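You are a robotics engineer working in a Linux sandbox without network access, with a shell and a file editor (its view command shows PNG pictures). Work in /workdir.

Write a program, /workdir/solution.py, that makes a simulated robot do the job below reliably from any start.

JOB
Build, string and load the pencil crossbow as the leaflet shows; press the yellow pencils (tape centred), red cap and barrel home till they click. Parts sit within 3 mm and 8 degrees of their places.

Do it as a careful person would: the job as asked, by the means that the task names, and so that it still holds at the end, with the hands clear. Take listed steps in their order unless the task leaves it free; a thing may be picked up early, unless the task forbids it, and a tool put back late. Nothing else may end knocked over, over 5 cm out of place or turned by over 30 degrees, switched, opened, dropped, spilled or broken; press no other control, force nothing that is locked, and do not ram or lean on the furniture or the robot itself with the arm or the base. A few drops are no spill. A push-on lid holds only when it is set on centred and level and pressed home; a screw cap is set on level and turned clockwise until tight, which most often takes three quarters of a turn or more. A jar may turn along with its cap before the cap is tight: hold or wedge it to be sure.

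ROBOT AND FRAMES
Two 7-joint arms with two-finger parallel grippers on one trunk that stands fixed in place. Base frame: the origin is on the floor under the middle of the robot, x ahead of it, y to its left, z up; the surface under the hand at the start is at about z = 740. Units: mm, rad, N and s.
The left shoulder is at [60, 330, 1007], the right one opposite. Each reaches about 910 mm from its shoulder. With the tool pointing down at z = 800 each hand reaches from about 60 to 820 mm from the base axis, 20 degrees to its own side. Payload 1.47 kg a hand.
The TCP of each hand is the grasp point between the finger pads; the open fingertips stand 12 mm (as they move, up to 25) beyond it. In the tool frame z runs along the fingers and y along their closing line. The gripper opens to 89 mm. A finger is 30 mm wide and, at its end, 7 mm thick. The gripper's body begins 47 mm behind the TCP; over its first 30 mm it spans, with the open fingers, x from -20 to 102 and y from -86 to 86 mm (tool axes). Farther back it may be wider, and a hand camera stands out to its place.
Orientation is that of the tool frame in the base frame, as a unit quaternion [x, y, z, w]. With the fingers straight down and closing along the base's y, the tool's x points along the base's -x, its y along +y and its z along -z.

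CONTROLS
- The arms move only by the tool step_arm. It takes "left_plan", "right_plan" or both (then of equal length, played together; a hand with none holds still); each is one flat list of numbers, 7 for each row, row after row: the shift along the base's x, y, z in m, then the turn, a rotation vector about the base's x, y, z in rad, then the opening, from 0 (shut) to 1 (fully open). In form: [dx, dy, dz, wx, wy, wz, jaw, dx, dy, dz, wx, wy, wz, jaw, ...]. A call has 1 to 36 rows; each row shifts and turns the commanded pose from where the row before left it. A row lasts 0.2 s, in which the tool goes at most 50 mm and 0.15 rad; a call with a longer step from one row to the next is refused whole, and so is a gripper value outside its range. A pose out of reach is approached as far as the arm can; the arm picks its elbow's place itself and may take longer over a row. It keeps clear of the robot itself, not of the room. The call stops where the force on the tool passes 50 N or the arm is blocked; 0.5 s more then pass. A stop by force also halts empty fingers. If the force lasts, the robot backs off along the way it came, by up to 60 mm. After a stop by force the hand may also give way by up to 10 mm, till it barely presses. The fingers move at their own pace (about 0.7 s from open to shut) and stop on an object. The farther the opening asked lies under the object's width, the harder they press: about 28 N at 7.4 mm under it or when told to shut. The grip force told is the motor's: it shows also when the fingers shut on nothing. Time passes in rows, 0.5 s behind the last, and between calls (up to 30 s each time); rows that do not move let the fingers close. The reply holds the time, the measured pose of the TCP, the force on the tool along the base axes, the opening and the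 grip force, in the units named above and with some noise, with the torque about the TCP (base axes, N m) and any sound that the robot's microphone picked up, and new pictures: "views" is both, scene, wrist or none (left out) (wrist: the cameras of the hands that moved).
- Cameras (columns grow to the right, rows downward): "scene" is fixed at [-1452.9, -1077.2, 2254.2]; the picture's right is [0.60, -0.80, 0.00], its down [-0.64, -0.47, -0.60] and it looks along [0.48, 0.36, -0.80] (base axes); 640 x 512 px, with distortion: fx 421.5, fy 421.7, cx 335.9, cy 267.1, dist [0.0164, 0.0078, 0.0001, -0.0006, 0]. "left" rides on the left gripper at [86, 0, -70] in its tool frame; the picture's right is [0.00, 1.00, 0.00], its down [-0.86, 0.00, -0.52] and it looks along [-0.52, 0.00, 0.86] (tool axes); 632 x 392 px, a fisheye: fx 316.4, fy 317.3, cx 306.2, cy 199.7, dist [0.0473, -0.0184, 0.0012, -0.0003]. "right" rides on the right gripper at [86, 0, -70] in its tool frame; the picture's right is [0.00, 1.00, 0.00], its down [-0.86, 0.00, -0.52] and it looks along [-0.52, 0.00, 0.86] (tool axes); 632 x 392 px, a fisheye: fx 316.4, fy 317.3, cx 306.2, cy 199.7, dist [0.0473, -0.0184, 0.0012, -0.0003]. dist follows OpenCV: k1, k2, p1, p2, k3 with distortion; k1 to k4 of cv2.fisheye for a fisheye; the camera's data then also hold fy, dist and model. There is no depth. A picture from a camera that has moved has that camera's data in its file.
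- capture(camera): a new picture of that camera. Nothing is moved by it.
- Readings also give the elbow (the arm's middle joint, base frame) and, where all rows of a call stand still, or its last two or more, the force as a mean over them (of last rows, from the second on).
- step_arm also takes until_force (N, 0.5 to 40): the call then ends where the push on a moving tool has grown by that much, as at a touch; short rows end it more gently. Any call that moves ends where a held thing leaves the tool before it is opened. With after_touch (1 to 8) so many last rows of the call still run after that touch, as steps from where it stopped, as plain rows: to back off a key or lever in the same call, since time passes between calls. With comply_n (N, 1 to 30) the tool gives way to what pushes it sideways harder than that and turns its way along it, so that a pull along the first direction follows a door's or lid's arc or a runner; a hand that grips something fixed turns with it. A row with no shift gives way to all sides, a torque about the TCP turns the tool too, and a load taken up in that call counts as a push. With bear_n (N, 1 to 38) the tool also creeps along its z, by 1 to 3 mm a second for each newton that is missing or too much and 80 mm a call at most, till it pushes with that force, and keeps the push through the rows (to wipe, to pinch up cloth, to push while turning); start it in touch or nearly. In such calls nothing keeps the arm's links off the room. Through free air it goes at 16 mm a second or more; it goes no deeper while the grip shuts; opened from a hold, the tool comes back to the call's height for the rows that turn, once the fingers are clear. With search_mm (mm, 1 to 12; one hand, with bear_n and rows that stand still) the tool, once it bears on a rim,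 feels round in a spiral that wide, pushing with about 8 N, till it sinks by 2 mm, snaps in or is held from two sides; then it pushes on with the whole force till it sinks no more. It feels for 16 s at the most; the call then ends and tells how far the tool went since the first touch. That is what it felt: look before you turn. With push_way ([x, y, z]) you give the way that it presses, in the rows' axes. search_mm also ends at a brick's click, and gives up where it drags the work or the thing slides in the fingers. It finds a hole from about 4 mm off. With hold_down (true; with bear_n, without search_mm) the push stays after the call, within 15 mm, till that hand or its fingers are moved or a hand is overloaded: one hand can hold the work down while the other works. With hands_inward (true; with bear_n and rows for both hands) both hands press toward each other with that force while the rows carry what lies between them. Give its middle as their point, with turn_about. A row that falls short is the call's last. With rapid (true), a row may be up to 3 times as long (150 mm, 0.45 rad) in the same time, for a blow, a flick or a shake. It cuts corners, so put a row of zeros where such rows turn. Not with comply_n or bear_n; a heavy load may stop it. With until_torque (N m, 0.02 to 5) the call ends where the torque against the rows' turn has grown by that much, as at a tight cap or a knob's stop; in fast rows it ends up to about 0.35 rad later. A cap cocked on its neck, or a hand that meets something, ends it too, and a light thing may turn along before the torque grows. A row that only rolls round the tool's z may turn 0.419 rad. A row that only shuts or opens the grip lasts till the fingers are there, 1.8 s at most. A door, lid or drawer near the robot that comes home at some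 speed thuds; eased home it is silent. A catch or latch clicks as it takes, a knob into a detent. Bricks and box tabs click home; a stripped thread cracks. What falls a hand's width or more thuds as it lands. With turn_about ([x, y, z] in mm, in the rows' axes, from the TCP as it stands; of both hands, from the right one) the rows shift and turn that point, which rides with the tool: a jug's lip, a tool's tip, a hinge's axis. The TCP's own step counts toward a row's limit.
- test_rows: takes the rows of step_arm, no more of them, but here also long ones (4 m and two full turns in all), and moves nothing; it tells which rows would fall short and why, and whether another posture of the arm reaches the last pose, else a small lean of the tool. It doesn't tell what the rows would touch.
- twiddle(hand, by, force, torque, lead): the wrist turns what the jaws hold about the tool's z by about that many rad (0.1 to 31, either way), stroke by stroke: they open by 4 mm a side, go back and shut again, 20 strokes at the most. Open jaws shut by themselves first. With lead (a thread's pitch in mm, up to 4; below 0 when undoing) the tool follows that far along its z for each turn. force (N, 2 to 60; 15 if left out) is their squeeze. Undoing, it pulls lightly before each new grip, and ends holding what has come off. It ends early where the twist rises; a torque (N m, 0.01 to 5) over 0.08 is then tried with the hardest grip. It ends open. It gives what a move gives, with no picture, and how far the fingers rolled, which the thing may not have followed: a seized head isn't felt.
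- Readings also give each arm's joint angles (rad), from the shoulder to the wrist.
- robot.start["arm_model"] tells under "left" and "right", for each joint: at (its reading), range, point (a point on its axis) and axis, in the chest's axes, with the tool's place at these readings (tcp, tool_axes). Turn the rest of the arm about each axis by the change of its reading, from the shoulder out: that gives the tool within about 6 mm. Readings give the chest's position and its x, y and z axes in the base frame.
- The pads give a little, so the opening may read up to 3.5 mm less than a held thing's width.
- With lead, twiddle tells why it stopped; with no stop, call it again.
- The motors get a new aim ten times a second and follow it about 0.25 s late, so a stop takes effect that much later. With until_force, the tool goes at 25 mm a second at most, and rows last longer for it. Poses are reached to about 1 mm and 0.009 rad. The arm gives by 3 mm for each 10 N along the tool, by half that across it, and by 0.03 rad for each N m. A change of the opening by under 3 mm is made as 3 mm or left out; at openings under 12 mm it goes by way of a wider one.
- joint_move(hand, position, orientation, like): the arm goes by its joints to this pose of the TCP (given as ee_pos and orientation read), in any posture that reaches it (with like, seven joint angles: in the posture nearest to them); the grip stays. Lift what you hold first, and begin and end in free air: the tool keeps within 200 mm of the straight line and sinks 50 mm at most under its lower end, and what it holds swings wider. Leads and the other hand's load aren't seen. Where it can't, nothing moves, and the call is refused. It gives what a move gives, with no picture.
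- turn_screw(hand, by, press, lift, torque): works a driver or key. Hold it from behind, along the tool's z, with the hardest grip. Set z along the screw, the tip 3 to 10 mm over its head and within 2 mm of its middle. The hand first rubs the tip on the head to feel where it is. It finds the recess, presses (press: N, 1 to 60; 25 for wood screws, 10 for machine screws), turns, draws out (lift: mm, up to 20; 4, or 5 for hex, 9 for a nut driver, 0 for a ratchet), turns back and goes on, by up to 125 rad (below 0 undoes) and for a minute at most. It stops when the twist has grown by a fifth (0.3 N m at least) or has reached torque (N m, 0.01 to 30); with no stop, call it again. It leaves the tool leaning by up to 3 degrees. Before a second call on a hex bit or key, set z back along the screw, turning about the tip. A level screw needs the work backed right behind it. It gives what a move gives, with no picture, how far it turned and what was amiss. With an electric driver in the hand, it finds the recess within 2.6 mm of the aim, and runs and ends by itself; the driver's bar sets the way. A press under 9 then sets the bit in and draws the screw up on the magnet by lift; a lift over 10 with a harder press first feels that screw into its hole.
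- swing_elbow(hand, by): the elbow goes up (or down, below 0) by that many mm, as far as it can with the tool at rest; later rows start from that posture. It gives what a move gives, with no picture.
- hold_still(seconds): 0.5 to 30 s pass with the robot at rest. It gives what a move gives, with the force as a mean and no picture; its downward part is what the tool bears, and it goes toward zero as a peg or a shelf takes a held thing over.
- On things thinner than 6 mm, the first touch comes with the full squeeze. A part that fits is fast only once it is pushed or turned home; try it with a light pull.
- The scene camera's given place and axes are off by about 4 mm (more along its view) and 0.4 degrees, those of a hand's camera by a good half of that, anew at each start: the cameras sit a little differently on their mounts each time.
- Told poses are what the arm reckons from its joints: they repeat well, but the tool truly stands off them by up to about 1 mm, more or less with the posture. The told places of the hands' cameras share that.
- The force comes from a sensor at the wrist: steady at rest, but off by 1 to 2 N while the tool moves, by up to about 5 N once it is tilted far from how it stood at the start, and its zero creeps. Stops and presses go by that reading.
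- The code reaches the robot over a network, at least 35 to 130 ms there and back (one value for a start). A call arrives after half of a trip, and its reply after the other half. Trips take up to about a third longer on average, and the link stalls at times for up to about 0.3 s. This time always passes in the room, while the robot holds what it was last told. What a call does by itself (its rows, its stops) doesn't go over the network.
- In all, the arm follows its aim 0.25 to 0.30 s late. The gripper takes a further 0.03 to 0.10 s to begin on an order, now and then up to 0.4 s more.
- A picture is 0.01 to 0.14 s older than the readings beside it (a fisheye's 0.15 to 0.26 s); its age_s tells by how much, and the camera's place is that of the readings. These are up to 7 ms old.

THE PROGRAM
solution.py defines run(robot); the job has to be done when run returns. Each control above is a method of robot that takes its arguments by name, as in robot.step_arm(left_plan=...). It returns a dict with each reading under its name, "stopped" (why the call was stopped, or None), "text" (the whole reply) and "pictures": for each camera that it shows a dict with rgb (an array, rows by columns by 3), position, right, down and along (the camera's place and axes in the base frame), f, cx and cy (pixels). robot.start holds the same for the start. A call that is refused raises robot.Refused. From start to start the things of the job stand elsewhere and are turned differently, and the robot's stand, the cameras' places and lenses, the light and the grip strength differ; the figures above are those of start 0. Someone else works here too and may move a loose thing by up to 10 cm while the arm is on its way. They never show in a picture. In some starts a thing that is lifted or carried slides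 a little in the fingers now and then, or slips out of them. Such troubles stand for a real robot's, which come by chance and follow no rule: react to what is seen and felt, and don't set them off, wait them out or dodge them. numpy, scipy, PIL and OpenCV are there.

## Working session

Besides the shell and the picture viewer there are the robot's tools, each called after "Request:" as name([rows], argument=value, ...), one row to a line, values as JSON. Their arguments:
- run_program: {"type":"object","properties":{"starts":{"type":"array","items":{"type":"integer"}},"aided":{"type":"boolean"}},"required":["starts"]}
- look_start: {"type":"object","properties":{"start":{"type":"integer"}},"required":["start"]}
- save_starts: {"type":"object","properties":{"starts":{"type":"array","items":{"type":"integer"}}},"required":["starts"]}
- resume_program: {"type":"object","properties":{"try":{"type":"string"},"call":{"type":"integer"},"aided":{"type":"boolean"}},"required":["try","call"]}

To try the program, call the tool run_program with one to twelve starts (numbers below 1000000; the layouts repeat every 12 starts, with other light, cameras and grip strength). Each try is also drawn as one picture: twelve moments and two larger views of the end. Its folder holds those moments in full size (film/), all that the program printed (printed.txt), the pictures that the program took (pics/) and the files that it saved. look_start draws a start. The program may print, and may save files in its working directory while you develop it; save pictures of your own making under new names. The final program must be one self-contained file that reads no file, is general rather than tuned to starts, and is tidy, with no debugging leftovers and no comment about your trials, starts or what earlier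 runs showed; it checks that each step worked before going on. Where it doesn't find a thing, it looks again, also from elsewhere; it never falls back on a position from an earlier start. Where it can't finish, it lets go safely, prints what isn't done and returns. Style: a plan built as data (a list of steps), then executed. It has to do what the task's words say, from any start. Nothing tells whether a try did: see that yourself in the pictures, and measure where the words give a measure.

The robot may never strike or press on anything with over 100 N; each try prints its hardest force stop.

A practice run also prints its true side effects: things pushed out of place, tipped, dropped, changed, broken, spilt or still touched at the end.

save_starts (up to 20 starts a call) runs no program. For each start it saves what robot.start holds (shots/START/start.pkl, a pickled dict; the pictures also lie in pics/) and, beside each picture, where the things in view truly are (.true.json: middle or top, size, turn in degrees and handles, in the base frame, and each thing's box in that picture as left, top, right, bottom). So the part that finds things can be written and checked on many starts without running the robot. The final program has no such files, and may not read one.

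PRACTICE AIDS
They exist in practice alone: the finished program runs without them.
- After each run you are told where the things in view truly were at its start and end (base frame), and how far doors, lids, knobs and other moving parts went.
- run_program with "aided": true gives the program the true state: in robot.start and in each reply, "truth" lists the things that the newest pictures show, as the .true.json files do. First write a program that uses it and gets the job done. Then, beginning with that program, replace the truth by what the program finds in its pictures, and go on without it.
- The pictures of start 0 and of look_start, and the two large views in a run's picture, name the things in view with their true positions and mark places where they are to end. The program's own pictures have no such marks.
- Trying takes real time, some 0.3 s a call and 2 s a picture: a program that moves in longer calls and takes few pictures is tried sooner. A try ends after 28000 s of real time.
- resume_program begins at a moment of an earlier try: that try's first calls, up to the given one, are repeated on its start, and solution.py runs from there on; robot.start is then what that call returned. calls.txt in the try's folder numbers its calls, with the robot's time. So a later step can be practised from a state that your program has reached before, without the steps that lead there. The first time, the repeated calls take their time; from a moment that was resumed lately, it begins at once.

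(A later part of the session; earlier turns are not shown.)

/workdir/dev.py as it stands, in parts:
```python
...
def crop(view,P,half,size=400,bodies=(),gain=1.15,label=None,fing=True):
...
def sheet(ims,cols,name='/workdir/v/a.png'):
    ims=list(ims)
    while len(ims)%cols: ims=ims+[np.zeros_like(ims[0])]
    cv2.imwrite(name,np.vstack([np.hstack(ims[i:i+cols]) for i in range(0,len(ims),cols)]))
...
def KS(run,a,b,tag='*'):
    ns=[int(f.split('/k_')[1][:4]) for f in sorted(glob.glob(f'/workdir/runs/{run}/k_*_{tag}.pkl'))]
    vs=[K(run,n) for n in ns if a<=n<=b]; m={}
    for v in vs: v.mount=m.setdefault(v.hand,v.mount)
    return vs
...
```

```bash
cd /workdir; export OMP_NUM_THREADS=1; python dry.py -v from=12 8 2>&1 | sed 's/  */ /g' | cut -c1-200 | head -30; for r in 033_start176 032_start164 031_start152; do awk '/STEP straighten/{f=1} /STEP lay barrel/{f=0} f' runs/$r/log.txt | grep -E "choose|picked|studied|stood" | sed 's/  */ /g' | cut -c1-200; echo; done
```

```text
STEP straighten right tip 0 0.0
 studied tip [ 340.65 -236.67 767.29] tilt 47.8 yaw -59.3 0.8 
 studied tip [ 313.26 -252.33 749.81] tilt 175.3 yaw 57.4 0.8 
 choose tip 12520 4856 1 1 right cost 4.78 w 23 open 34.0 drop 0.0 tip [ 0. 4.95 -4.95] lean 3>3 yaw -149>-149 seatcost 0.0
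 choose tip 12520 3611 585 6 left cost 3.77 w 23 open 34.0 drop 0.0 tip [-9.2 0. 6.76] lean 3>3 yaw 57>57 seatcost 0.0
 picked [0. 0. 0. 0. 0. 0.] opening 23.0 width 23 force [0. 0. 0.]
 stood (array([-11.89, -4.7 , 13.93]), 0, 118, 0.8, '')
 # short far
 # short far
FAILURE the string can't be led that way straighten>comb>carry_slowly
STEP straighten right tip 1 0.0
 stood (array([-14.88, -6.61, 13.93]), 0, -76, 0.8, '')
 lowered [ 0.24 -0.02 2.99 0. 0. 0. ] None
 studied tip [ 376.47 -269.09 762.93] tilt 0.0 yaw -76.1 0.8 
 studied tip [ 365.44 -169.3 759.66] tilt 175.3 yaw 57.4 0.8 
STEP lay barrel 0 0.0
 studied barrel [460. 250. 765.] tilt 0.0 yaw 5.0 0.8 
 choose barrel 1440 1340 268 143 left cost 1.84 w 8 open 19 drop 6.0 tip [ 0. 0. -3.5] lean 0>0 yaw -175>83 seatcost 0.0
 picked [ 0. 0. 0. 0. 0. -0.] opening 8.0 width 8 force [0. 0. 0.]
 lowered [ 0. 0. -1. -0. 0. 0.] None
STEP press barrel 0 0.0
 pressed 23 [-0. -0. 4.91 -0. -0. 0. ] [0. 0. 0.] 1
STEP first_tip right tip 0 0.0
 studied tip [ 376.47 -269.09 762.93] tilt 0.0 yaw -76.1 0.8 
 studied tip [ 365.44 -169.3 759.66] tilt 175.3 yaw 57.4 0.8 
 choose tip 4188 1106 25 3 right cost 1.06 w 23 open 34 drop 0.0 tip [ 0. 0. -4.] lean 0>0 yaw -76>-7 seatcost 0.0
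 picked [0. 0. 0. 0. 0. 0.] opening 23.0 width 23 force [0. 0. 0.]
 hold 2.9 [-120. 68. 29.93] [476.75 105.89 793.69 -0.14 0.22 0. 180. ]
 held [ 0. 0. 0. -0. 0. 0.] [0. 0. 0.]
STEP confirm right band 0 0.0
 738 studied tip [ 330.8 -241.23 757.23] tilt 133.7 yaw 30.8 0.71 
 747 studied tip [ 313.23 -250.32 764.09] tilt 7.3 yaw -122.7 0.76 
 747 choose tip 12520 4336 1 1 right cost 1.74 w 23 open 34.0 drop 0.0 tip [4.95 0. 4.95] lean 3>3 yaw -149>-149 seatcost 0.0
 747 choose tip 12688 4012 663 12 right cost 3.19 w 23 open 34.0 drop 0.0 tip [ 9. 0. -8.25] lean 1>1 yaw -123>-123 seatcost 0.0
 758 picked [ 0.23 -0.32 0.64 0.06 0.02 -0.32] opening 16.0 width 23 force [ 1.1 1.1 -0.2]
 770 stood (array([24.36, 17.6 , 14.58]), 0, 167, np.float64(0.84), '')
 790 studied tip [ 425.79 -247.17 762.93] tilt 0.0 yaw 173.4 0.76 
 799 studied tip [ 509.84 -275.61 764.86] tilt 5.4 yaw -64.6 0.77 

 755 studied tip [ 330.42 -241.72 757.35] tilt 131.3 yaw 30.7 0.75 
 764 studied tip [ 312.86 -250.74 764.3 ] tilt 7.2 yaw -122.8 0.72 
 764 choose tip 12520 4344 1 1 right cost 1.75 w 23 open 34.0 drop 0.0 tip [4.95 0. 4.95] lean 3>3 yaw -149>-149 seatcost 0.0
 764 choose tip 12688 4004 911 10 right cost 3.19 w 23 open 34.0 drop 0.0 tip [ 9. 0. -8.25] lean 1>1 yaw 57>57 seatcost 0.0
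 775 picked [-0.15 1.03 -0.49 0.12 0.1 0.05] opening 15.9 width 23 force [-0.1 -0.3 0.3]
 787 stood (array([26.41, 18.6 , 15.07]), 2, -80, np.float64(0.76), '')
 807 studied tip [ 415.6 -224.11 763.09] tilt 0.0 yaw -109.4 0.75 
 816 studied tip [ 413.09 -141.71 747.28] tilt 143.2 yaw 33.1 0.71 
 816 choose tip 12688 3980 1 1 right cost 0.04 w 6.2 open 17.2 drop 0.0 tip [-5.45 0. 13.99] lean 0>0 yaw -79>-79 seatcost 0.0
 816 choose tip 12520 3395 232 52 left cost 3.67 w 23 open 34.0 drop 0.0 tip [-0.3 0. -0.4] lean 2>2 yaw -145>-145 seatcost 0.0
 829 picked [-0.35 0.27 -0.02 0.34 -0.13 0.09] opening 5.6 width 6.2 force [ 0. -0.1 0.1]
 841 stood (array([ 9.96, -13.79, 15.31]), 0, -31, np.float64(0.81), '')
 861 studied tip [ 400.79 -275.64 762.96] tilt 0.0 yaw -30.7 0.77 
 872 studied tip [ 320.92 -212.74 763.11] tilt 0.0 yaw -108.1 0.77 

1095 studied tip [ 330.66 -241.66 757.85] tilt 135.6 yaw 30.6 0.6 ERR [-9.34 -5.66 -9.15] true yaw -149.0 tilt 47
1104 studied tip [ 313.01 -250.59 764.37] tilt 7.0 yaw -122.9 0.75 ERR [ 0.01 0.41 -0.63] true yaw 147.0 tilt 7
1104 choose tip 12520 4486 1 1 right cost 1.72 w 23 open 34.0 drop 0.0 tip [4.95 0. 4.95] lean 2>2 yaw -149>-149 seatcost 0.0
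1104 choose tip 12688 4014 831 8 right cost 3.12 w 23 open 34.0 drop 0.0 tip [ 9. 0. -8.25] lean 1>1 yaw 57>57 seatcost 0.0
1115 picked [-0.19 0.05 -0.02 0.29 -0.24 0.04] opening 16.4 width 23 force [-0.3 -0.4 -0.1]
1127 stood (array([27.54, 17.69, 15.29]), 0, -95, np.float64(0.85), 'ERR [0.22 0.65 1.29] true yaw 175.0 tilt 0')
1156 studied tip [ 462.47 -226.43 762.97] tilt 0.0 yaw -10.3 0.69 ERR [-0.53 0.57 -0.03] true yaw -100.0 tilt 0
1165 studied tip [ 438.29 -135.83 758.6 ] tilt 31.3 yaw -52.2 0.69 ERR [0.29 0.17 0.6 ] true yaw -142.0 tilt 32
1165 choose tip 12688 3888 1 1 right cost 0.02 w 6.2 open 17.2 drop 0.0 tip [-5.45 0. 13.99] lean 0>0 yaw 105>105 seatcost 0.0
1165 choose tip 12520 3380 151 10 right cost 3.06 w 23 open 34.0 drop 0.0 tip [-0.5 0. -0.87] lean 1>1 yaw 128>128 seatcost 0.0
1178 picked [-0.8 0.09 0.46 0.05 0.25 0.03] opening 5.6 width 6.2 force [-0.2 -0.6 -0.5]
1190 stood (array([ 1.79, -15.84, 15.08]), 0, -103, np.float64(0.77), 'ERR [0.58 0.64 1.09] true yaw 166.0 tilt 0')
1210 studied tip [ 392.27 -277.18 762.81] tilt 0.0 yaw -103.4 0.71 ERR [ 0.27 0.82 -0.19] true yaw 166.0 tilt 0
1219 studied tip [ 429.39 -183.46 762.89] tilt 0.7 yaw -10.4 0.72 ERR [ 0.39 0.54 -0.11] true yaw -100.0 tilt 0
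```

```bash
cd /workdir; export OMP_NUM_THREADS=1; awk '/STEP straighten/{f=1} /STEP lay barrel/{f=0} f' runs/033_start176/log.txt | sed 's/  */ /g' | cut -c1-150 | head -40; ls runs/033_start176 | grep -E "k_07[3-9]"; cat > q.py <<'EOF'
from dev import *
run='033_start176'
vs=KS(run,730,775)
P=np.array([330.8,-241.2,760])
ims=[]
for v in vs:
    tips=[b for b in v.bodies if b.kind=='tip']
    ims.append(crop(v,P,40,400,[],label=v.file[-22:-4]))
sheet(ims[:8],4)
EOF
python q.py
```

```text
 723 STEP straighten right tip 0 902.2
 738 refit tray 0.63 375
 738 moved tray [-0.23 -0.47 0. -0. -0. 0.04]
 738 sight tip 0.83 [ 334.29 -236.79 752. ]
 738 fit tip [ 330.8 -241.23 757.23] tilt 134 [0.71 0.62 1.93] True
 738 sight tip 0.82 [ 305.06 -253.31 752. ]
 738 fit tip [ 313.09 -250.22 764.3 ] tilt 7 [0.74 0.56 1.78] True
 738 studied tip [ 330.8 -241.23 757.23] tilt 133.7 yaw 30.8 0.71 
 747 refit tray 0.71 367
 747 moved tray [ 0.14 0.55 -0. -0. 0. -0.01]
 747 sight tip 0.8 [ 305.2 -252.59 752. ]
 747 fit tip [ 313.23 -250.32 764.09] tilt 7 [0.76 0.51 1.74] True
 747 sight tip 0.91 [ 337.11 -239.7 759. ]
 747 fit tip [ 330.88 -241.38 756.96] tilt 132 [0.8 0.64 2.06] True
 747 studied tip [ 313.23 -250.32 764.09] tilt 7.3 yaw -122.7 0.76 
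 747 choose tip 12520 4336 1 1 right cost 1.74 w 23 open 34.0 drop 0.0 tip [4.95 0. 4.95] lean 3>3 yaw -149>-149 seatcost 0.0
 747 choose tip 12688 4012 663 12 right cost 3.19 w 23 open 34.0 drop 0.0 tip [ 9. 0. -8.25] lean 1>1 yaw -123>-123 seatcost 0.0
 751 last look [-0.22 0.5 0.25 -0. 0.03 0.01] 0.74 0.8
 758 picked [ 0.23 -0.32 0.64 0.06 0.02 -0.32] opening 16.0 width 23 force [ 1.1 1.1 -0.2]
 770 sight tip 0.86 [ 411.1 -237.87 766. ]
 770 fit tip [ 415.17 -243.27 763.58] tilt 0 [0.84 0.58 2.11] True
 770 stood (array([24.36, 17.6 , 14.58]), 0, 167, np.float64(0.84), '')
 778 lowered [-0.56 -0.1 -0.39 0. 0. 0. ] touch
 790 refit tray 0.73 426
 790 moved tray [ 0.13 -0.32 0. -0. 0. 0.02]
 790 sight tip 0.93 [ 422.34 -250.08 745. ]
 790 fit tip [ 425.79 -247.17 762.93] tilt 0 [0.76 0.58 2.13] True
 790 studied tip [ 425.79 -247.17 762.93] tilt 0.0 yaw 173.4 0.76 
 799 refit tray 0.61 598
 799 moved tray [-0.01 0.01 0. -0. 0. -0.14]
 799 sight tip 0.92 [ 506.65 -276.19 745. ]
 799 fit tip [ 509.84 -275.61 764.86] tilt 5 [0.77 0.53 1.97] True
 799 studied tip [ 509.84 -275.61 764.86] tilt 5.4 yaw -64.6 0.77 
 799 CHECKPOINT 13 cpu 188 rss 293 05:39
k_0732_study.pkl
k_0735_study.pkl
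k_0738_study.pkl
k_0741_study.pkl
k_0744_study.pkl
k_0747_study.pkl
k_0751_lastlook.pkl
k_0767_comb.pkl
k_0770_comb.pkl
k_0784_study.pkl
k_0787_study.pkl
k_0790_study.pkl
k_0793_study.pkl
k_0796_study.pkl
k_0799_study.pkl
```

View /workdir/v/a.png

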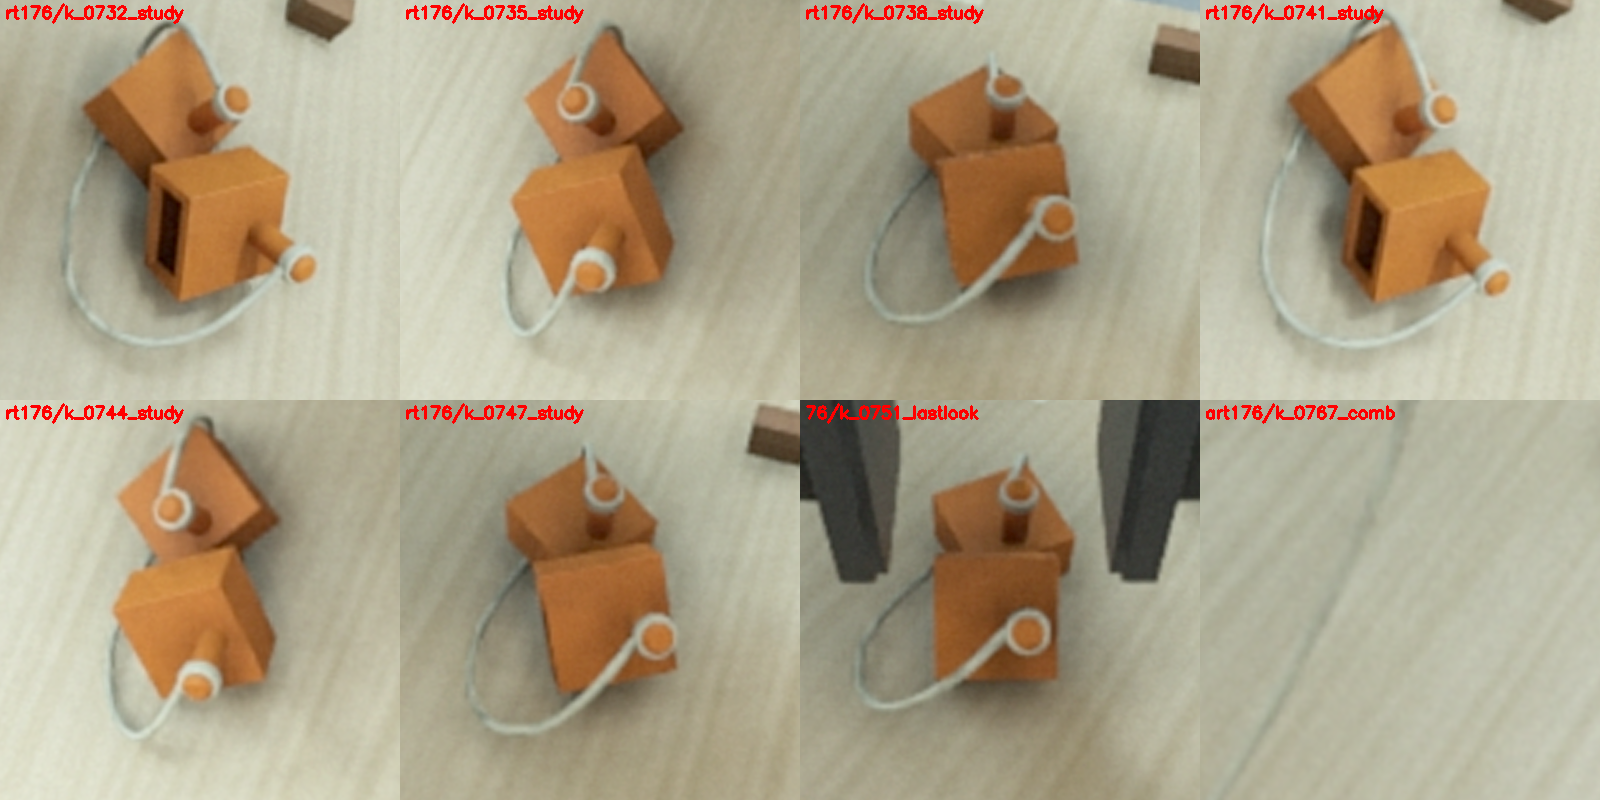

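Request:
run_program(starts=[180,181,182,183,184,185,186,187,188,189,190,191])

```text
start 180: the program ran to its end; ended at 1769 s after 1370 calls; force stops 0; side effects: none; picture: runs/034_start180/film.png
truly, at the start (base frame, mm): crossbow jig middle [391.0, 184.0, 774.0], turned -94.0 degrees; stock pencil middle [384.0, 457.0, 765.0], turned 2.0 degrees; stock pencil middle [385.0, 417.0, 765.0], turned 2.0 degrees; cross saddle middle [350.0, -267.0, 750.0], turned -61.0 degrees; wound band middle [530.0, 202.0, 746.0], turned -32.0 degrees; wound band middle [405.0, -88.0, 755.0], turned -90.0 degrees; banded clothes peg middle [334.0, -55.0, 763.0], turned 116.0 degrees; string tip middle [333.0, 24.0, 751.0], turned 16.0 degrees; string tip middle [350.0, -7.0, 763.0], turned 101.0 degrees; eraser-tipped dart middle [320.0, 375.0, 766.0], turned -178.0 degrees; taped pencil middle [382.0, 537.0, 765.0], turned -88.0 degrees; taped pencil middle [383.0, 497.0, 765.0], turned -88.0 degrees; cross cap middle [551.0, -160.0, 754.0], turned 111.0 degrees; short barrel middle [446.0, 378.0, 765.0], turned 2.0 degrees; clip board middle [400.0, -103.0, 750.0], turned -90.0 degrees; bowstring middle [327.0, 5.0, 753.0]
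truly, at the end (base frame, mm): crossbow jig middle [332.0, 175.0, 774.0], turned -95.0 degrees; stock pencil middle [329.0, 194.0, 804.0], turned -95.0 degrees; stock pencil middle [337.0, 193.0, 804.0], turned -95.0 degrees; cross saddle middle [328.0, 131.0, 798.0], turned -5.0 degrees; wound band middle [381.0, 126.0, 796.0], turned -94.0 degrees; wound band middle [274.0, 135.0, 796.0], turned -95.0 degrees; banded clothes peg middle [340.0, 279.0, 811.0], turned -95.0 degrees; string tip middle [250.0, 137.0, 804.0], turned -95.0 degrees; string tip middle [406.0, 124.0, 804.0], turned 85.0 degrees; eraser-tipped dart middle [324.0, 73.0, 814.0], turned -95.0 degrees; taped pencil middle [328.0, 135.0, 797.0], turned -95.0 degrees; taped pencil middle [328.0, 126.0, 797.0], turned -95.0 degrees; cross cap middle [327.0, 112.0, 810.0], turned -95.0 degrees; short barrel middle [324.0, 82.0, 815.0], turned -95.0 degrees; pencil board middle [374.0, 456.0, 753.0], turned -88.0 degrees; bowstring middle [328.0, 131.0, 816.0]
78 FAILURE the jig was not made out survey>calibrate
373 FAILURE the first green pencil is not in its place lay>verify
1113 FAILURE the string can't be led that way second_tip>set_waiting>lead>carry_slowly
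The crossbow is built, strung and loaded.
calls 1370 cpu 239

start 181: the program ran to its end; ended at 1518 s after 1172 calls; force stops 0; side effects: none; picture: runs/034_start181/film.png
truly, at the start (base frame, mm): crossbow jig middle [515.0, 84.0, 774.0], turned -91.0 degrees; stock pencil middle [516.0, 369.0, 765.0], turned 16.0 degrees; stock pencil middle [527.0, 331.0, 765.0], turned 16.0 degrees; cross saddle middle [354.0, -292.0, 759.0], turned 41.0 degrees; wound band middle [644.0, 39.0, 746.0], turned 162.0 degrees; wound band middle [505.0, -188.0, 755.0], turned -90.0 degrees; banded clothes peg middle [432.0, -175.0, 763.0], turned 34.0 degrees; string tip middle [565.0, -117.0, 764.0], turned -109.0 degrees; string tip middle [591.0, -126.0, 763.0], turned 82.0 degrees; eraser-tipped dart middle [474.0, 275.0, 766.0], turned -164.0 degrees; taped pencil middle [495.0, 447.0, 765.0], turned -74.0 degrees; taped pencil middle [506.0, 408.0, 765.0], turned -74.0 degrees; cross cap middle [374.0, -365.0, 748.0], turned -178.0 degrees; short barrel middle [596.0, 308.0, 765.0], turned 16.0 degrees; clip board middle [500.0, -203.0, 750.0], turned -90.0 degrees; bowstring middle [573.0, -111.0, 759.0]
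truly, at the end (base frame, mm): crossbow jig middle [512.0, 82.0, 774.0], turned -93.0 degrees; stock pencil middle [509.0, 100.0, 804.0], turned -93.0 degrees; stock pencil middle [517.0, 100.0, 804.0], turned -93.0 degrees; cross saddle middle [510.0, 37.0, 798.0], turned 87.0 degrees; wound band middle [457.0, 40.0, 796.0], turned -93.0 degrees; wound band middle [563.0, 35.0, 796.0], turned -92.0 degrees; banded clothes peg middle [517.0, 186.0, 811.0], turned -92.0 degrees; string tip middle [431.0, 41.0, 804.0], turned -93.0 degrees; string tip middle [588.0, 33.0, 804.0], turned 87.0 degrees; eraser-tipped dart middle [507.0, -21.0, 814.0], turned -92.0 degrees; taped pencil middle [510.0, 41.0, 797.0], turned -93.0 degrees; taped pencil middle [510.0, 33.0, 797.0], turned -93.0 degrees; cross cap middle [509.0, 19.0, 810.0], turned -93.0 degrees; short barrel middle [507.0, -11.0, 815.0], turned -93.0 degrees; pencil board middle [507.0, 367.0, 753.0], turned -74.0 degrees
The crossbow is built, strung and loaded.
calls 1172 cpu 206

start 182: the program ran to its end; ended at 1558 s after 1193 calls; force stops 0; side effects: none; picture: runs/034_start182/film.png
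truly, at the start (base frame, mm): crossbow jig middle [472.0, 41.0, 774.0], turned -93.0 degrees; stock pencil middle [484.0, 309.0, 765.0], turned 7.0 degrees; stock pencil middle [489.0, 270.0, 765.0], turned 7.0 degrees; cross saddle middle [613.0, -85.0, 750.0], turned -12.0 degrees; wound band middle [307.0, -100.0, 746.0], turned -178.0 degrees; wound band middle [455.0, -238.0, 755.0], turned -90.0 degrees; banded clothes peg middle [505.0, -317.0, 758.0], turned -27.0 degrees; string tip middle [658.0, -323.0, 750.0], turned 111.0 degrees; string tip middle [646.0, -377.0, 748.0], turned 127.0 degrees; eraser-tipped dart middle [429.0, 221.0, 766.0], turned -173.0 degrees; taped pencil middle [474.0, 389.0, 765.0], turned -83.0 degrees; taped pencil middle [479.0, 349.0, 765.0], turned -83.0 degrees; cross cap middle [339.0, -424.0, 748.0], turned -28.0 degrees; short barrel middle [554.0, 237.0, 765.0], turned 7.0 degrees; clip board middle [450.0, -253.0, 750.0], turned -90.0 degrees; pencil board middle [474.0, 308.0, 753.0], turned -83.0 degrees
truly, at the end (base frame, mm): crossbow jig middle [472.0, 40.0, 774.0], turned -93.0 degrees; stock pencil middle [468.0, 59.0, 804.0], turned -93.0 degrees; stock pencil middle [477.0, 58.0, 804.0], turned -93.0 degrees; wound band middle [417.0, -2.0, 796.0], turned -92.0 degrees; wound band middle [523.0, -7.0, 796.0], turned -91.0 degrees; banded clothes peg middle [477.0, 144.0, 811.0], turned -93.0 degrees; string tip middle [391.0, -1.0, 804.0], turned -93.0 degrees; string tip middle [548.0, -8.0, 804.0], turned 87.0 degrees; eraser-tipped dart middle [467.0, -62.0, 814.0], turned -92.0 degrees; taped pencil middle [470.0, 0.0, 797.0], turned -92.0 degrees; taped pencil middle [469.0, -9.0, 797.0], turned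 -92.0 degrees; cross cap middle [468.0, -23.0, 810.0], turned -92.0 degrees; short barrel middle [467.0, -53.0, 815.0], turned -93.0 degrees; pencil board middle [474.0, 308.0, 753.0], turned -83.0 degrees; clip board middle [450.0, -253.0, 750.0], turned -90.0 degrees
The crossbow is built, strung and loaded.
calls 1193 cpu 200

start 183: the program ran to its end; ended at 1588 s after 1245 calls; force stops 0; side effects: none; picture: runs/034_start183/film.png
truly, at the start (base frame, mm): crossbow jig middle [531.0, 130.0, 774.0], turned -76.0 degrees; stock pencil middle [494.0, 421.0, 765.0], turned 2.0 degrees; stock pencil middle [495.0, 381.0, 765.0], turned 2.0 degrees; cross saddle middle [690.0, -257.0, 750.0], turned 95.0 degrees; wound band middle [610.0, -324.0, 746.0], turned 137.0 degrees; wound band middle [498.0, -127.0, 755.0], turned -92.0 degrees; banded clothes peg middle [350.0, -219.0, 763.0], turned -49.0 degrees; string tip middle [523.0, -112.0, 763.0], turned 56.0 degrees; string tip middle [587.0, -170.0, 757.0], turned 18.0 degrees; eraser-tipped dart middle [430.0, 339.0, 766.0], turned -178.0 degrees; taped pencil middle [491.0, 501.0, 765.0], turned -88.0 degrees; taped pencil middle [492.0, 461.0, 765.0], turned -88.0 degrees; cross cap middle [577.0, -67.0, 757.0], turned -91.0 degrees; short barrel middle [556.0, 342.0, 765.0], turned 2.0 degrees; clip board middle [493.0, -142.0, 750.0], turned -92.0 degrees; bowstring middle [544.0, -155.0, 753.0]
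truly, at the end (base frame, mm): crossbow jig middle [461.0, 157.0, 774.0], turned -76.0 degrees; stock pencil middle [453.0, 173.0, 804.0], turned -77.0 degrees; stock pencil middle [461.0, 175.0, 804.0], turned -77.0 degrees; cross saddle middle [471.0, 113.0, 798.0], turned 104.0 degrees; wound band middle [522.0, 126.0, 796.0], turned 105.0 degrees; wound band middle [421.0, 100.0, 796.0], turned -76.0 degrees; banded clothes peg middle [438.0, 258.0, 811.0], turned -77.0 degrees; string tip middle [548.0, 132.0, 804.0], turned 104.0 degrees; string tip middle [395.0, 95.0, 804.0], turned -76.0 degrees; eraser-tipped dart middle [485.0, 57.0, 814.0], turned -76.0 degrees; taped pencil middle [471.0, 117.0, 797.0], turned -76.0 degrees; taped pencil middle [473.0, 109.0, 797.0], turned -76.0 degrees; cross cap middle [476.0, 95.0, 810.0], turned -76.0 degrees; short barrel middle [483.0, 66.0, 815.0], turned -76.0 degrees; pencil board middle [484.0, 420.0, 753.0], turned -88.0 degrees
78 FAILURE the jig was not made out survey>calibrate
The crossbow is built, strung and loaded.
calls 1245 cpu 202

start 184: the program ran to its end; ended at 1538 s after 1190 calls; force stops 0; side effects: none; picture: runs/034_start184/film.png
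truly, at the start (base frame, mm): crossbow jig middle [445.0, 134.0, 774.0], turned -95.0 degrees; stock pencil middle [437.0, 396.0, 765.0], turned 3.0 degrees; stock pencil middle [439.0, 356.0, 765.0], turned 3.0 degrees; cross saddle middle [430.0, -296.0, 758.0], turned -127.0 degrees; wound band middle [307.0, 218.0, 746.0], turned 77.0 degrees; wound band middle [438.0, -167.0, 755.0], turned -89.0 degrees; banded clothes peg middle [336.0, -249.0, 763.0], turned 1.0 degrees; string tip middle [552.0, 13.0, 751.0], turned -65.0 degrees; string tip middle [406.0, -11.0, 751.0], turned -111.0 degrees; eraser-tipped dart middle [374.0, 313.0, 766.0], turned -177.0 degrees; taped pencil middle [433.0, 476.0, 765.0], turned -87.0 degrees; taped pencil middle [435.0, 436.0, 765.0], turned -87.0 degrees; cross cap middle [736.0, -222.0, 748.0], turned 124.0 degrees; short barrel middle [501.0, 318.0, 765.0], turned 3.0 degrees; bowstring middle [479.0, -15.0, 743.0]; clip board middle [433.0, -182.0, 750.0], turned -89.0 degrees
truly, at the end (base frame, mm): crossbow jig middle [445.0, 133.0, 774.0], turned -94.0 degrees; stock pencil middle [443.0, 151.0, 804.0], turned -94.0 degrees; stock pencil middle [451.0, 150.0, 804.0], turned -95.0 degrees; cross saddle middle [442.0, 88.0, 798.0], turned -94.0 degrees; wound band middle [389.0, 92.0, 796.0], turned 86.0 degrees; wound band middle [496.0, 83.0, 796.0], turned -94.0 degrees; banded clothes peg middle [454.0, 236.0, 811.0], turned -94.0 degrees; string tip middle [520.0, 82.0, 804.0], turned 86.0 degrees; string tip middle [363.0, 94.0, 804.0], turned -94.0 degrees; eraser-tipped dart middle [438.0, 30.0, 814.0], turned -94.0 degrees; taped pencil middle [442.0, 92.0, 797.0], turned -94.0 degrees; taped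 pencil middle [441.0, 84.0, 797.0], turned -94.0 degrees; cross cap middle [440.0, 69.0, 810.0], turned -94.0 degrees; short barrel middle [438.0, 39.0, 815.0], turned -94.0 degrees; pencil board middle [427.0, 395.0, 753.0], turned -87.0 degrees
The crossbow is built, strung and loaded.
calls 1190 cpu 186

start 185: the program ran to its end; ended at 1606 s after 1198 calls; force stops 0; side effects: none; picture: runs/034_start185/film.png
truly, at the start (base frame, mm): crossbow jig middle [622.0, 65.0, 774.0], turned -89.0 degrees; stock pencil middle [633.0, 360.0, 765.0], turned 10.0 degrees; stock pencil middle [640.0, 321.0, 765.0], turned 10.0 degrees; cross saddle middle [781.0, -32.0, 750.0], turned 25.0 degrees; wound band middle [528.0, -211.0, 755.0], turned -11.0 degrees; wound band middle [581.0, -189.0, 755.0], turned -94.0 degrees; banded clothes peg middle [634.0, -353.0, 750.0], turned -180.0 degrees; string tip middle [626.0, -81.0, 751.0], turned -23.0 degrees; string tip middle [552.0, -74.0, 753.0], turned -10.0 degrees; eraser-tipped dart middle [581.0, 270.0, 766.0], turned -170.0 degrees; taped pencil middle [618.0, 439.0, 765.0], turned -80.0 degrees; taped pencil middle [626.0, 400.0, 765.0], turned -80.0 degrees; cross cap middle [677.0, -189.0, 757.0], turned 40.0 degrees; short barrel middle [706.0, 291.0, 765.0], turned 10.0 degrees; clip board middle [575.0, -204.0, 750.0], turned -94.0 degrees; bowstring middle [589.0, -61.0, 760.0]
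truly, at the end (base frame, mm): crossbow jig middle [622.0, 64.0, 774.0], turned -89.0 degrees; stock pencil middle [618.0, 82.0, 804.0], turned -89.0 degrees; stock pencil middle [626.0, 83.0, 804.0], turned -89.0 degrees; cross saddle middle [623.0, 20.0, 798.0], turned 91.0 degrees; wound band middle [678.0, 21.0, 796.0], turned 91.0 degrees; wound band middle [570.0, 18.0, 796.0], turned -89.0 degrees; banded clothes peg middle [620.0, 168.0, 811.0], turned -89.0 degrees; string tip middle [701.0, 21.0, 804.0], turned 91.0 degrees; string tip middle [544.0, 18.0, 804.0], turned -89.0 degrees; eraser-tipped dart middle [624.0, -38.0, 814.0], turned -89.0 degrees; taped pencil middle [623.0, 24.0, 797.0], turned -89.0 degrees; taped pencil middle [623.0, 15.0, 797.0], turned -89.0 degrees; cross cap middle [623.0, 1.0, 810.0], turned -89.0 degrees; short barrel middle [624.0, -29.0, 815.0], turned -89.0 degrees
The crossbow is built, strung and loaded.
calls 1198 cpu 188

start 186: the program ran to its end; ended at 1510 s after 1187 calls; force stops 0; side effects: none; picture: runs/034_start186/film.png
truly, at the start (base frame, mm): crossbow jig middle [482.0, 93.0, 774.0], turned -91.0 degrees; stock pencil middle [485.0, 366.0, 765.0], turned 7.0 degrees; stock pencil middle [490.0, 327.0, 765.0], turned 7.0 degrees; cross saddle middle [431.0, -72.0, 755.0], turned -92.0 degrees; wound band middle [357.0, 76.0, 746.0], turned 101.0 degrees; wound band middle [436.0, -179.0, 755.0], turned -93.0 degrees; banded clothes peg middle [517.0, -216.0, 763.0], turned 68.0 degrees; string tip middle [369.0, -90.0, 766.0], turned 132.0 degrees; string tip middle [355.0, -235.0, 763.0], turned 129.0 degrees; eraser-tipped dart middle [430.0, 279.0, 766.0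], turned -173.0 degrees; taped pencil middle [475.0, 446.0, 765.0], turned -83.0 degrees; taped pencil middle [480.0, 406.0, 765.0], turned -83.0 degrees; cross cap middle [677.0, -305.0, 748.0], turned -110.0 degrees; short barrel middle [555.0, 294.0, 765.0], turned 7.0 degrees; bowstring middle [362.0, -162.0, 775.0]; clip board middle [431.0, -193.0, 750.0], turned -93.0 degrees
truly, at the end (base frame, mm): crossbow jig middle [482.0, 89.0, 774.0], turned -91.0 degrees; stock pencil middle [478.0, 107.0, 804.0], turned -91.0 degrees; stock pencil middle [487.0, 107.0, 804.0], turned -91.0 degrees; cross saddle middle [481.0, 44.0, 798.0], turned -91.0 degrees; wound band middle [427.0, 45.0, 796.0], turned 89.0 degrees; wound band middle [535.0, 43.0, 796.0], turned -91.0 degrees; banded clothes peg middle [484.0, 193.0, 811.0], turned -91.0 degrees; string tip middle [403.0, 46.0, 804.0], turned -91.0 degrees; string tip middle [560.0, 42.0, 804.0], turned 89.0 degrees; eraser-tipped dart middle [480.0, -13.0, 814.0], turned -91.0 degrees; taped pencil middle [481.0, 48.0, 797.0], turned -91.0 degrees; taped pencil middle [481.0, 40.0, 797.0], turned -91.0 degrees; cross cap middle [481.0, 25.0, 810.0], turned -91.0 degrees; short barrel middle [480.0, -5.0, 815.0], turned -91.0 degrees; pencil board middle [475.0, 365.0, 753.0], turned -83.0 degrees
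The crossbow is built, strung and loaded.
calls 1187 cpu 189

start 187: the program ran to its end; ended at 1478 s after 1182 calls; force stops 0; side effects: none; picture: runs/034_start187/film.png
truly, at the start (base frame, mm): crossbow jig middle [444.0, 185.0, 774.0], turned -85.0 degrees; stock pencil middle [449.0, 474.0, 765.0], turned -6.0 degrees; stock pencil middle [445.0, 434.0, 765.0], turned -6.0 degrees; cross saddle middle [506.0, -165.0, 759.0], turned -63.0 degrees; wound band middle [266.0, 1.0, 746.0], turned -93.0 degrees; wound band middle [429.0, -76.0, 755.0], turned -92.0 degrees; banded clothes peg middle [364.0, -260.0, 754.0], turned -32.0 degrees; string tip middle [562.0, 81.0, 752.0], turned 5.0 degrees; string tip middle [547.0, 51.0, 748.0], turned -37.0 degrees; eraser-tipped dart middle [374.0, 402.0, 766.0], turned 174.0 degrees; taped pencil middle [459.0, 553.0, 765.0], turned -96.0 degrees; taped pencil middle [454.0, 514.0, 765.0], turned -96.0 degrees; cross cap middle [607.0, 248.0, 748.0], turned -153.0 degrees; short barrel middle [500.0, 387.0, 765.0], turned -6.0 degrees; clip board middle [424.0, -91.0, 750.0], turned -92.0 degrees; bowstring middle [564.0, 94.0, 751.0]
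truly, at the end (base frame, mm): crossbow jig middle [443.0, 184.0, 774.0], turned -86.0 degrees; stock pencil middle [438.0, 202.0, 804.0], turned -86.0 degrees; stock pencil middle [446.0, 202.0, 804.0], turned -86.0 degrees; cross saddle middle [447.0, 139.0, 798.0], turned 4.0 degrees; wound band middle [393.0, 135.0, 796.0], turned -86.0 degrees; wound band middle [501.0, 143.0, 796.0], turned -85.0 degrees; banded clothes peg middle [436.0, 287.0, 811.0], turned -86.0 degrees; string tip middle [368.0, 134.0, 804.0], turned -86.0 degrees; string tip middle [525.0, 145.0, 804.0], turned 94.0 degrees; eraser-tipped dart middle [451.0, 81.0, 814.0], turned -86.0 degrees; taped pencil middle [446.0, 143.0, 797.0], turned -86.0 degrees; taped pencil middle [447.0, 135.0, 797.0], turned -86.0 degrees; cross cap middle [448.0, 121.0, 810.0], turned -86.0 degrees; short barrel middle [450.0, 91.0, 815.0], turned -86.0 degrees; pencil board middle [440.0, 475.0, 753.0], turned -96.0 degrees
The crossbow is built, strung and loaded.
calls 1182 cpu 186

start 188: the program ran to its end; ended at 1610 s after 1181 calls; force stops 0; side effects: none; picture: runs/034_start188/film.png
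truly, at the start (base frame, mm): crossbow jig middle [394.0, 36.0, 774.0], turned -97.0 degrees; stock pencil middle [394.0, 326.0, 765.0], turned 5.0 degrees; stock pencil middle [397.0, 286.0, 765.0], turned 5.0 degrees; cross saddle middle [403.0, -379.0, 756.0], turned -106.0 degrees; wound band middle [553.0, 83.0, 746.0], turned -82.0 degrees; wound band middle [396.0, -246.0, 755.0], turned -92.0 degrees; banded clothes peg middle [292.0, -184.0, 763.0], turned 158.0 degrees; string tip middle [340.0, -236.0, 767.0], turned -149.0 degrees; string tip middle [313.0, -251.0, 765.0], turned 147.0 degrees; eraser-tipped dart middle [334.0, 240.0, 766.0], turned -175.0 degrees; taped pencil middle [387.0, 405.0, 765.0], turned -85.0 degrees; taped pencil middle [390.0, 366.0, 765.0], turned -85.0 degrees; cross cap middle [504.0, -180.0, 757.0], turned 164.0 degrees; short barrel middle [460.0, 250.0, 765.0], turned 5.0 degrees; bowstring middle [330.0, -254.0, 758.0]; clip board middle [391.0, -261.0, 750.0], turned -92.0 degrees
truly, at the end (base frame, mm): crossbow jig middle [390.0, 33.0, 774.0], turned -99.0 degrees; stock pencil middle [389.0, 52.0, 804.0], turned -99.0 degrees; stock pencil middle [397.0, 50.0, 804.0], turned -99.0 degrees; wound band middle [329.0, -3.0, 796.0], turned -99.0 degrees; wound band middle [435.0, -20.0, 796.0], turned -99.0 degrees; banded clothes peg middle [406.0, 136.0, 811.0], turned -99.0 degrees; string tip middle [461.0, -23.0, 804.0], turned 81.0 degrees; string tip middle [305.0, 1.0, 804.0], turned -99.0 degrees; eraser-tipped dart middle [374.0, -69.0, 814.0], turned -98.0 degrees; taped pencil middle [384.0, -7.0, 797.0], turned -99.0 degrees; taped pencil middle [382.0, -15.0, 797.0], turned -99.0 degrees;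 cross cap middle [380.0, -30.0, 810.0], turned -99.0 degrees; short barrel middle [375.0, -59.0, 815.0], turned -99.0 degrees; pencil board middle [384.0, 325.0, 753.0], turned -85.0 degrees; clip board middle [391.0, -261.0, 750.0], turned -92.0 degrees
The crossbow is built, strung and loaded.
calls 1181 cpu 215

start 189: the program ran to its end; ended at 1682 s after 1263 calls; force stops 0; side effects: none; picture: runs/034_start189/film.png
truly, at the start (base frame, mm): crossbow jig middle [481.0, 129.0, 774.0], turned -83.0 degrees; stock pencil middle [469.0, 426.0, 765.0], turned 8.0 degrees; stock pencil middle [474.0, 387.0, 765.0], turned 8.0 degrees; cross saddle middle [646.0, 34.0, 750.0], turned 79.0 degrees; wound band middle [410.0, -318.0, 746.0], turned -127.0 degrees; wound band middle [455.0, -138.0, 755.0], turned -90.0 degrees; banded clothes peg middle [304.0, 12.0, 754.0], turned -125.0 degrees; string tip middle [651.0, -227.0, 751.0], turned 15.0 degrees; string tip middle [553.0, -239.0, 763.0], turned 61.0 degrees; eraser-tipped dart middle [414.0, 338.0, 766.0], turned -172.0 degrees; taped pencil middle [457.0, 506.0, 765.0], turned -82.0 degrees; taped pencil middle [463.0, 466.0, 765.0], turned -82.0 degrees; cross cap middle [574.0, -294.0, 750.0], turned -56.0 degrees; short barrel middle [539.0, 355.0, 765.0], turned 8.0 degrees; clip board middle [450.0, -153.0, 750.0], turned -90.0 degrees; bowstring middle [609.0, -248.0, 759.0]
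truly, at the end (base frame, mm): crossbow jig middle [481.0, 129.0, 774.0], turned -83.0 degrees; stock pencil middle [475.0, 146.0, 804.0], turned -83.0 degrees; stock pencil middle [483.0, 147.0, 804.0], turned -83.0 degrees; cross saddle middle [486.0, 84.0, 798.0], turned 97.0 degrees; wound band middle [539.0, 91.0, 796.0], turned -83.0 degrees; wound band middle [434.0, 77.0, 796.0], turned -83.0 degrees; banded clothes peg middle [468.0, 233.0, 811.0], turned -83.0 degrees; string tip middle [409.0, 74.0, 804.0], turned -83.0 degrees; string tip middle [565.0, 94.0, 804.0], turned 97.0 degrees; eraser-tipped dart middle [494.0, 26.0, 814.0], turned -82.0 degrees; taped pencil middle [486.0, 88.0, 797.0], turned -83.0 degrees; taped pencil middle [487.0, 80.0, 797.0], turned -83.0 degrees; cross cap middle [489.0, 65.0, 810.0], turned -83.0 degrees; short barrel middle [493.0, 36.0, 815.0], turned -83.0 degrees; pencil board middle [459.0, 425.0, 753.0], turned -82.0 degrees
The crossbow is built, strung and loaded.
calls 1263 cpu 215

start 190: the program ran to its end; ended at 1553 s after 1193 calls; force stops 0; side effects: none; picture: runs/034_start190/film.png
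truly, at the start (base frame, mm): crossbow jig middle [476.0, 135.0, 774.0], turned -88.0 degrees; stock pencil middle [479.0, 429.0, 765.0], turned 12.0 degrees; stock pencil middle [487.0, 390.0, 765.0], turned 12.0 degrees; cross saddle middle [290.0, -185.0, 759.0], turned 113.0 degrees; wound band middle [378.0, -338.0, 746.0], turned 87.0 degrees; wound band middle [434.0, -128.0, 755.0], turned -88.0 degrees; banded clothes peg middle [634.0, -228.0, 754.0], turned 80.0 degrees; string tip middle [588.0, -70.0, 763.0], turned -113.0 degrees; string tip middle [573.0, -159.0, 763.0], turned 171.0 degrees; eraser-tipped dart middle [431.0, 336.0, 766.0], turned -168.0 degrees; taped pencil middle [462.0, 507.0, 765.0], turned -78.0 degrees; taped pencil middle [470.0, 468.0, 765.0], turned -78.0 degrees; cross cap middle [309.0, -261.0, 753.0], turned -157.0 degrees; short barrel middle [555.0, 362.0, 765.0], turned 12.0 degrees; clip board middle [429.0, -144.0, 750.0], turned -88.0 degrees; bowstring middle [555.0, -105.0, 764.0]
truly, at the end (base frame, mm): crossbow jig middle [475.0, 135.0, 774.0], turned -88.0 degrees; stock pencil middle [471.0, 153.0, 804.0], turned -88.0 degrees; stock pencil middle [479.0, 153.0, 804.0], turned -88.0 degrees; cross saddle middle [477.0, 90.0, 798.0], turned -178.0 degrees; wound band middle [530.0, 91.0, 796.0], turned 91.0 degrees; wound band middle [424.0, 88.0, 796.0], turned -90.0 degrees; banded clothes peg middle [472.0, 238.0, 811.0], turned -88.0 degrees; string tip middle [555.0, 92.0, 804.0], turned 92.0 degrees; string tip middle [398.0, 87.0, 804.0], turned -88.0 degrees; eraser-tipped dart middle [479.0, 32.0, 814.0], turned -89.0 degrees; taped pencil middle [477.0, 94.0, 797.0], turned -88.0 degrees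; taped pencil middle [477.0, 86.0, 797.0], turned -88.0 degrees; cross cap middle [478.0, 71.0, 810.0], turned -88.0 degrees; short barrel middle [478.0, 41.0, 815.0], turned -89.0 degrees; pencil board middle [469.0, 427.0, 753.0], turned -78.0 degrees
The crossbow is built, strung and loaded.
calls 1193 cpu 192

start 191: the program ran to its end; ended at 1613 s after 1224 calls; force stops 0; side effects: none; picture: runs/034_start191/film.png
truly, at the start (base frame, mm): crossbow jig middle [415.0, 72.0, 774.0], turned -90.0 degrees; stock pencil middle [406.0, 356.0, 765.0], turned 14.0 degrees; stock pencil middle [416.0, 317.0, 765.0], turned 14.0 degrees; cross saddle middle [565.0, 37.0, 750.0], turned -160.0 degrees; wound band middle [259.0, 42.0, 746.0], turned 103.0 degrees; wound band middle [400.0, -193.0, 755.0], turned -90.0 degrees; banded clothes peg middle [336.0, -309.0, 763.0], turned 174.0 degrees; string tip middle [381.0, -163.0, 763.0], turned 20.0 degrees; string tip middle [395.0, -107.0, 765.0], turned 132.0 degrees; eraser-tipped dart middle [362.0, 262.0, 766.0], turned -166.0 degrees; taped pencil middle [387.0, 433.0, 765.0], turned -76.0 degrees; taped pencil middle [396.0, 395.0, 765.0], turned -76.0 degrees; cross cap middle [653.0, -225.0, 748.0], turned -166.0 degrees; short barrel middle [485.0, 292.0, 765.0], turned 14.0 degrees; pencil board middle [397.0, 353.0, 753.0], turned -76.0 degrees; clip board middle [395.0, -208.0, 750.0], turned -90.0 degrees
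truly, at the end (base frame, mm): crossbow jig middle [415.0, 72.0, 774.0], turned -90.0 degrees; stock pencil middle [411.0, 90.0, 804.0], turned -90.0 degrees; stock pencil middle [419.0, 90.0, 804.0], turned -90.0 degrees; wound band middle [361.0, 27.0, 796.0], turned 91.0 degrees; wound band middle [470.0, 27.0, 796.0], turned -90.0 degrees; banded clothes peg middle [415.0, 176.0, 811.0], turned -90.0 degrees; string tip middle [337.0, 27.0, 804.0], turned -90.0 degrees; string tip middle [494.0, 27.0, 804.0], turned 90.0 degrees; eraser-tipped dart middle [416.0, -30.0, 814.0], turned -90.0 degrees; taped pencil middle [415.0, 31.0, 797.0], turned -90.0 degrees; taped pencil middle [415.0, 23.0, 797.0], turned -90.0 degrees; cross cap middle [415.0, 8.0, 810.0], turned -90.0 degrees; short barrel middle [415.0, -22.0, 815.0], turned -89.0 degrees; pencil board middle [397.0, 353.0, 753.0], turned -76.0 degrees; clip board middle [395.0, -208.0, 750.0], turned -90.0 degrees
704 FAILURE the string can't be led that way straighten>comb>carry_slowly
775 FAILURE the string can't be led that way straighten>comb>carry_slowly
The crossbow is built, strung and loaded.
calls 1224 cpu 239
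```

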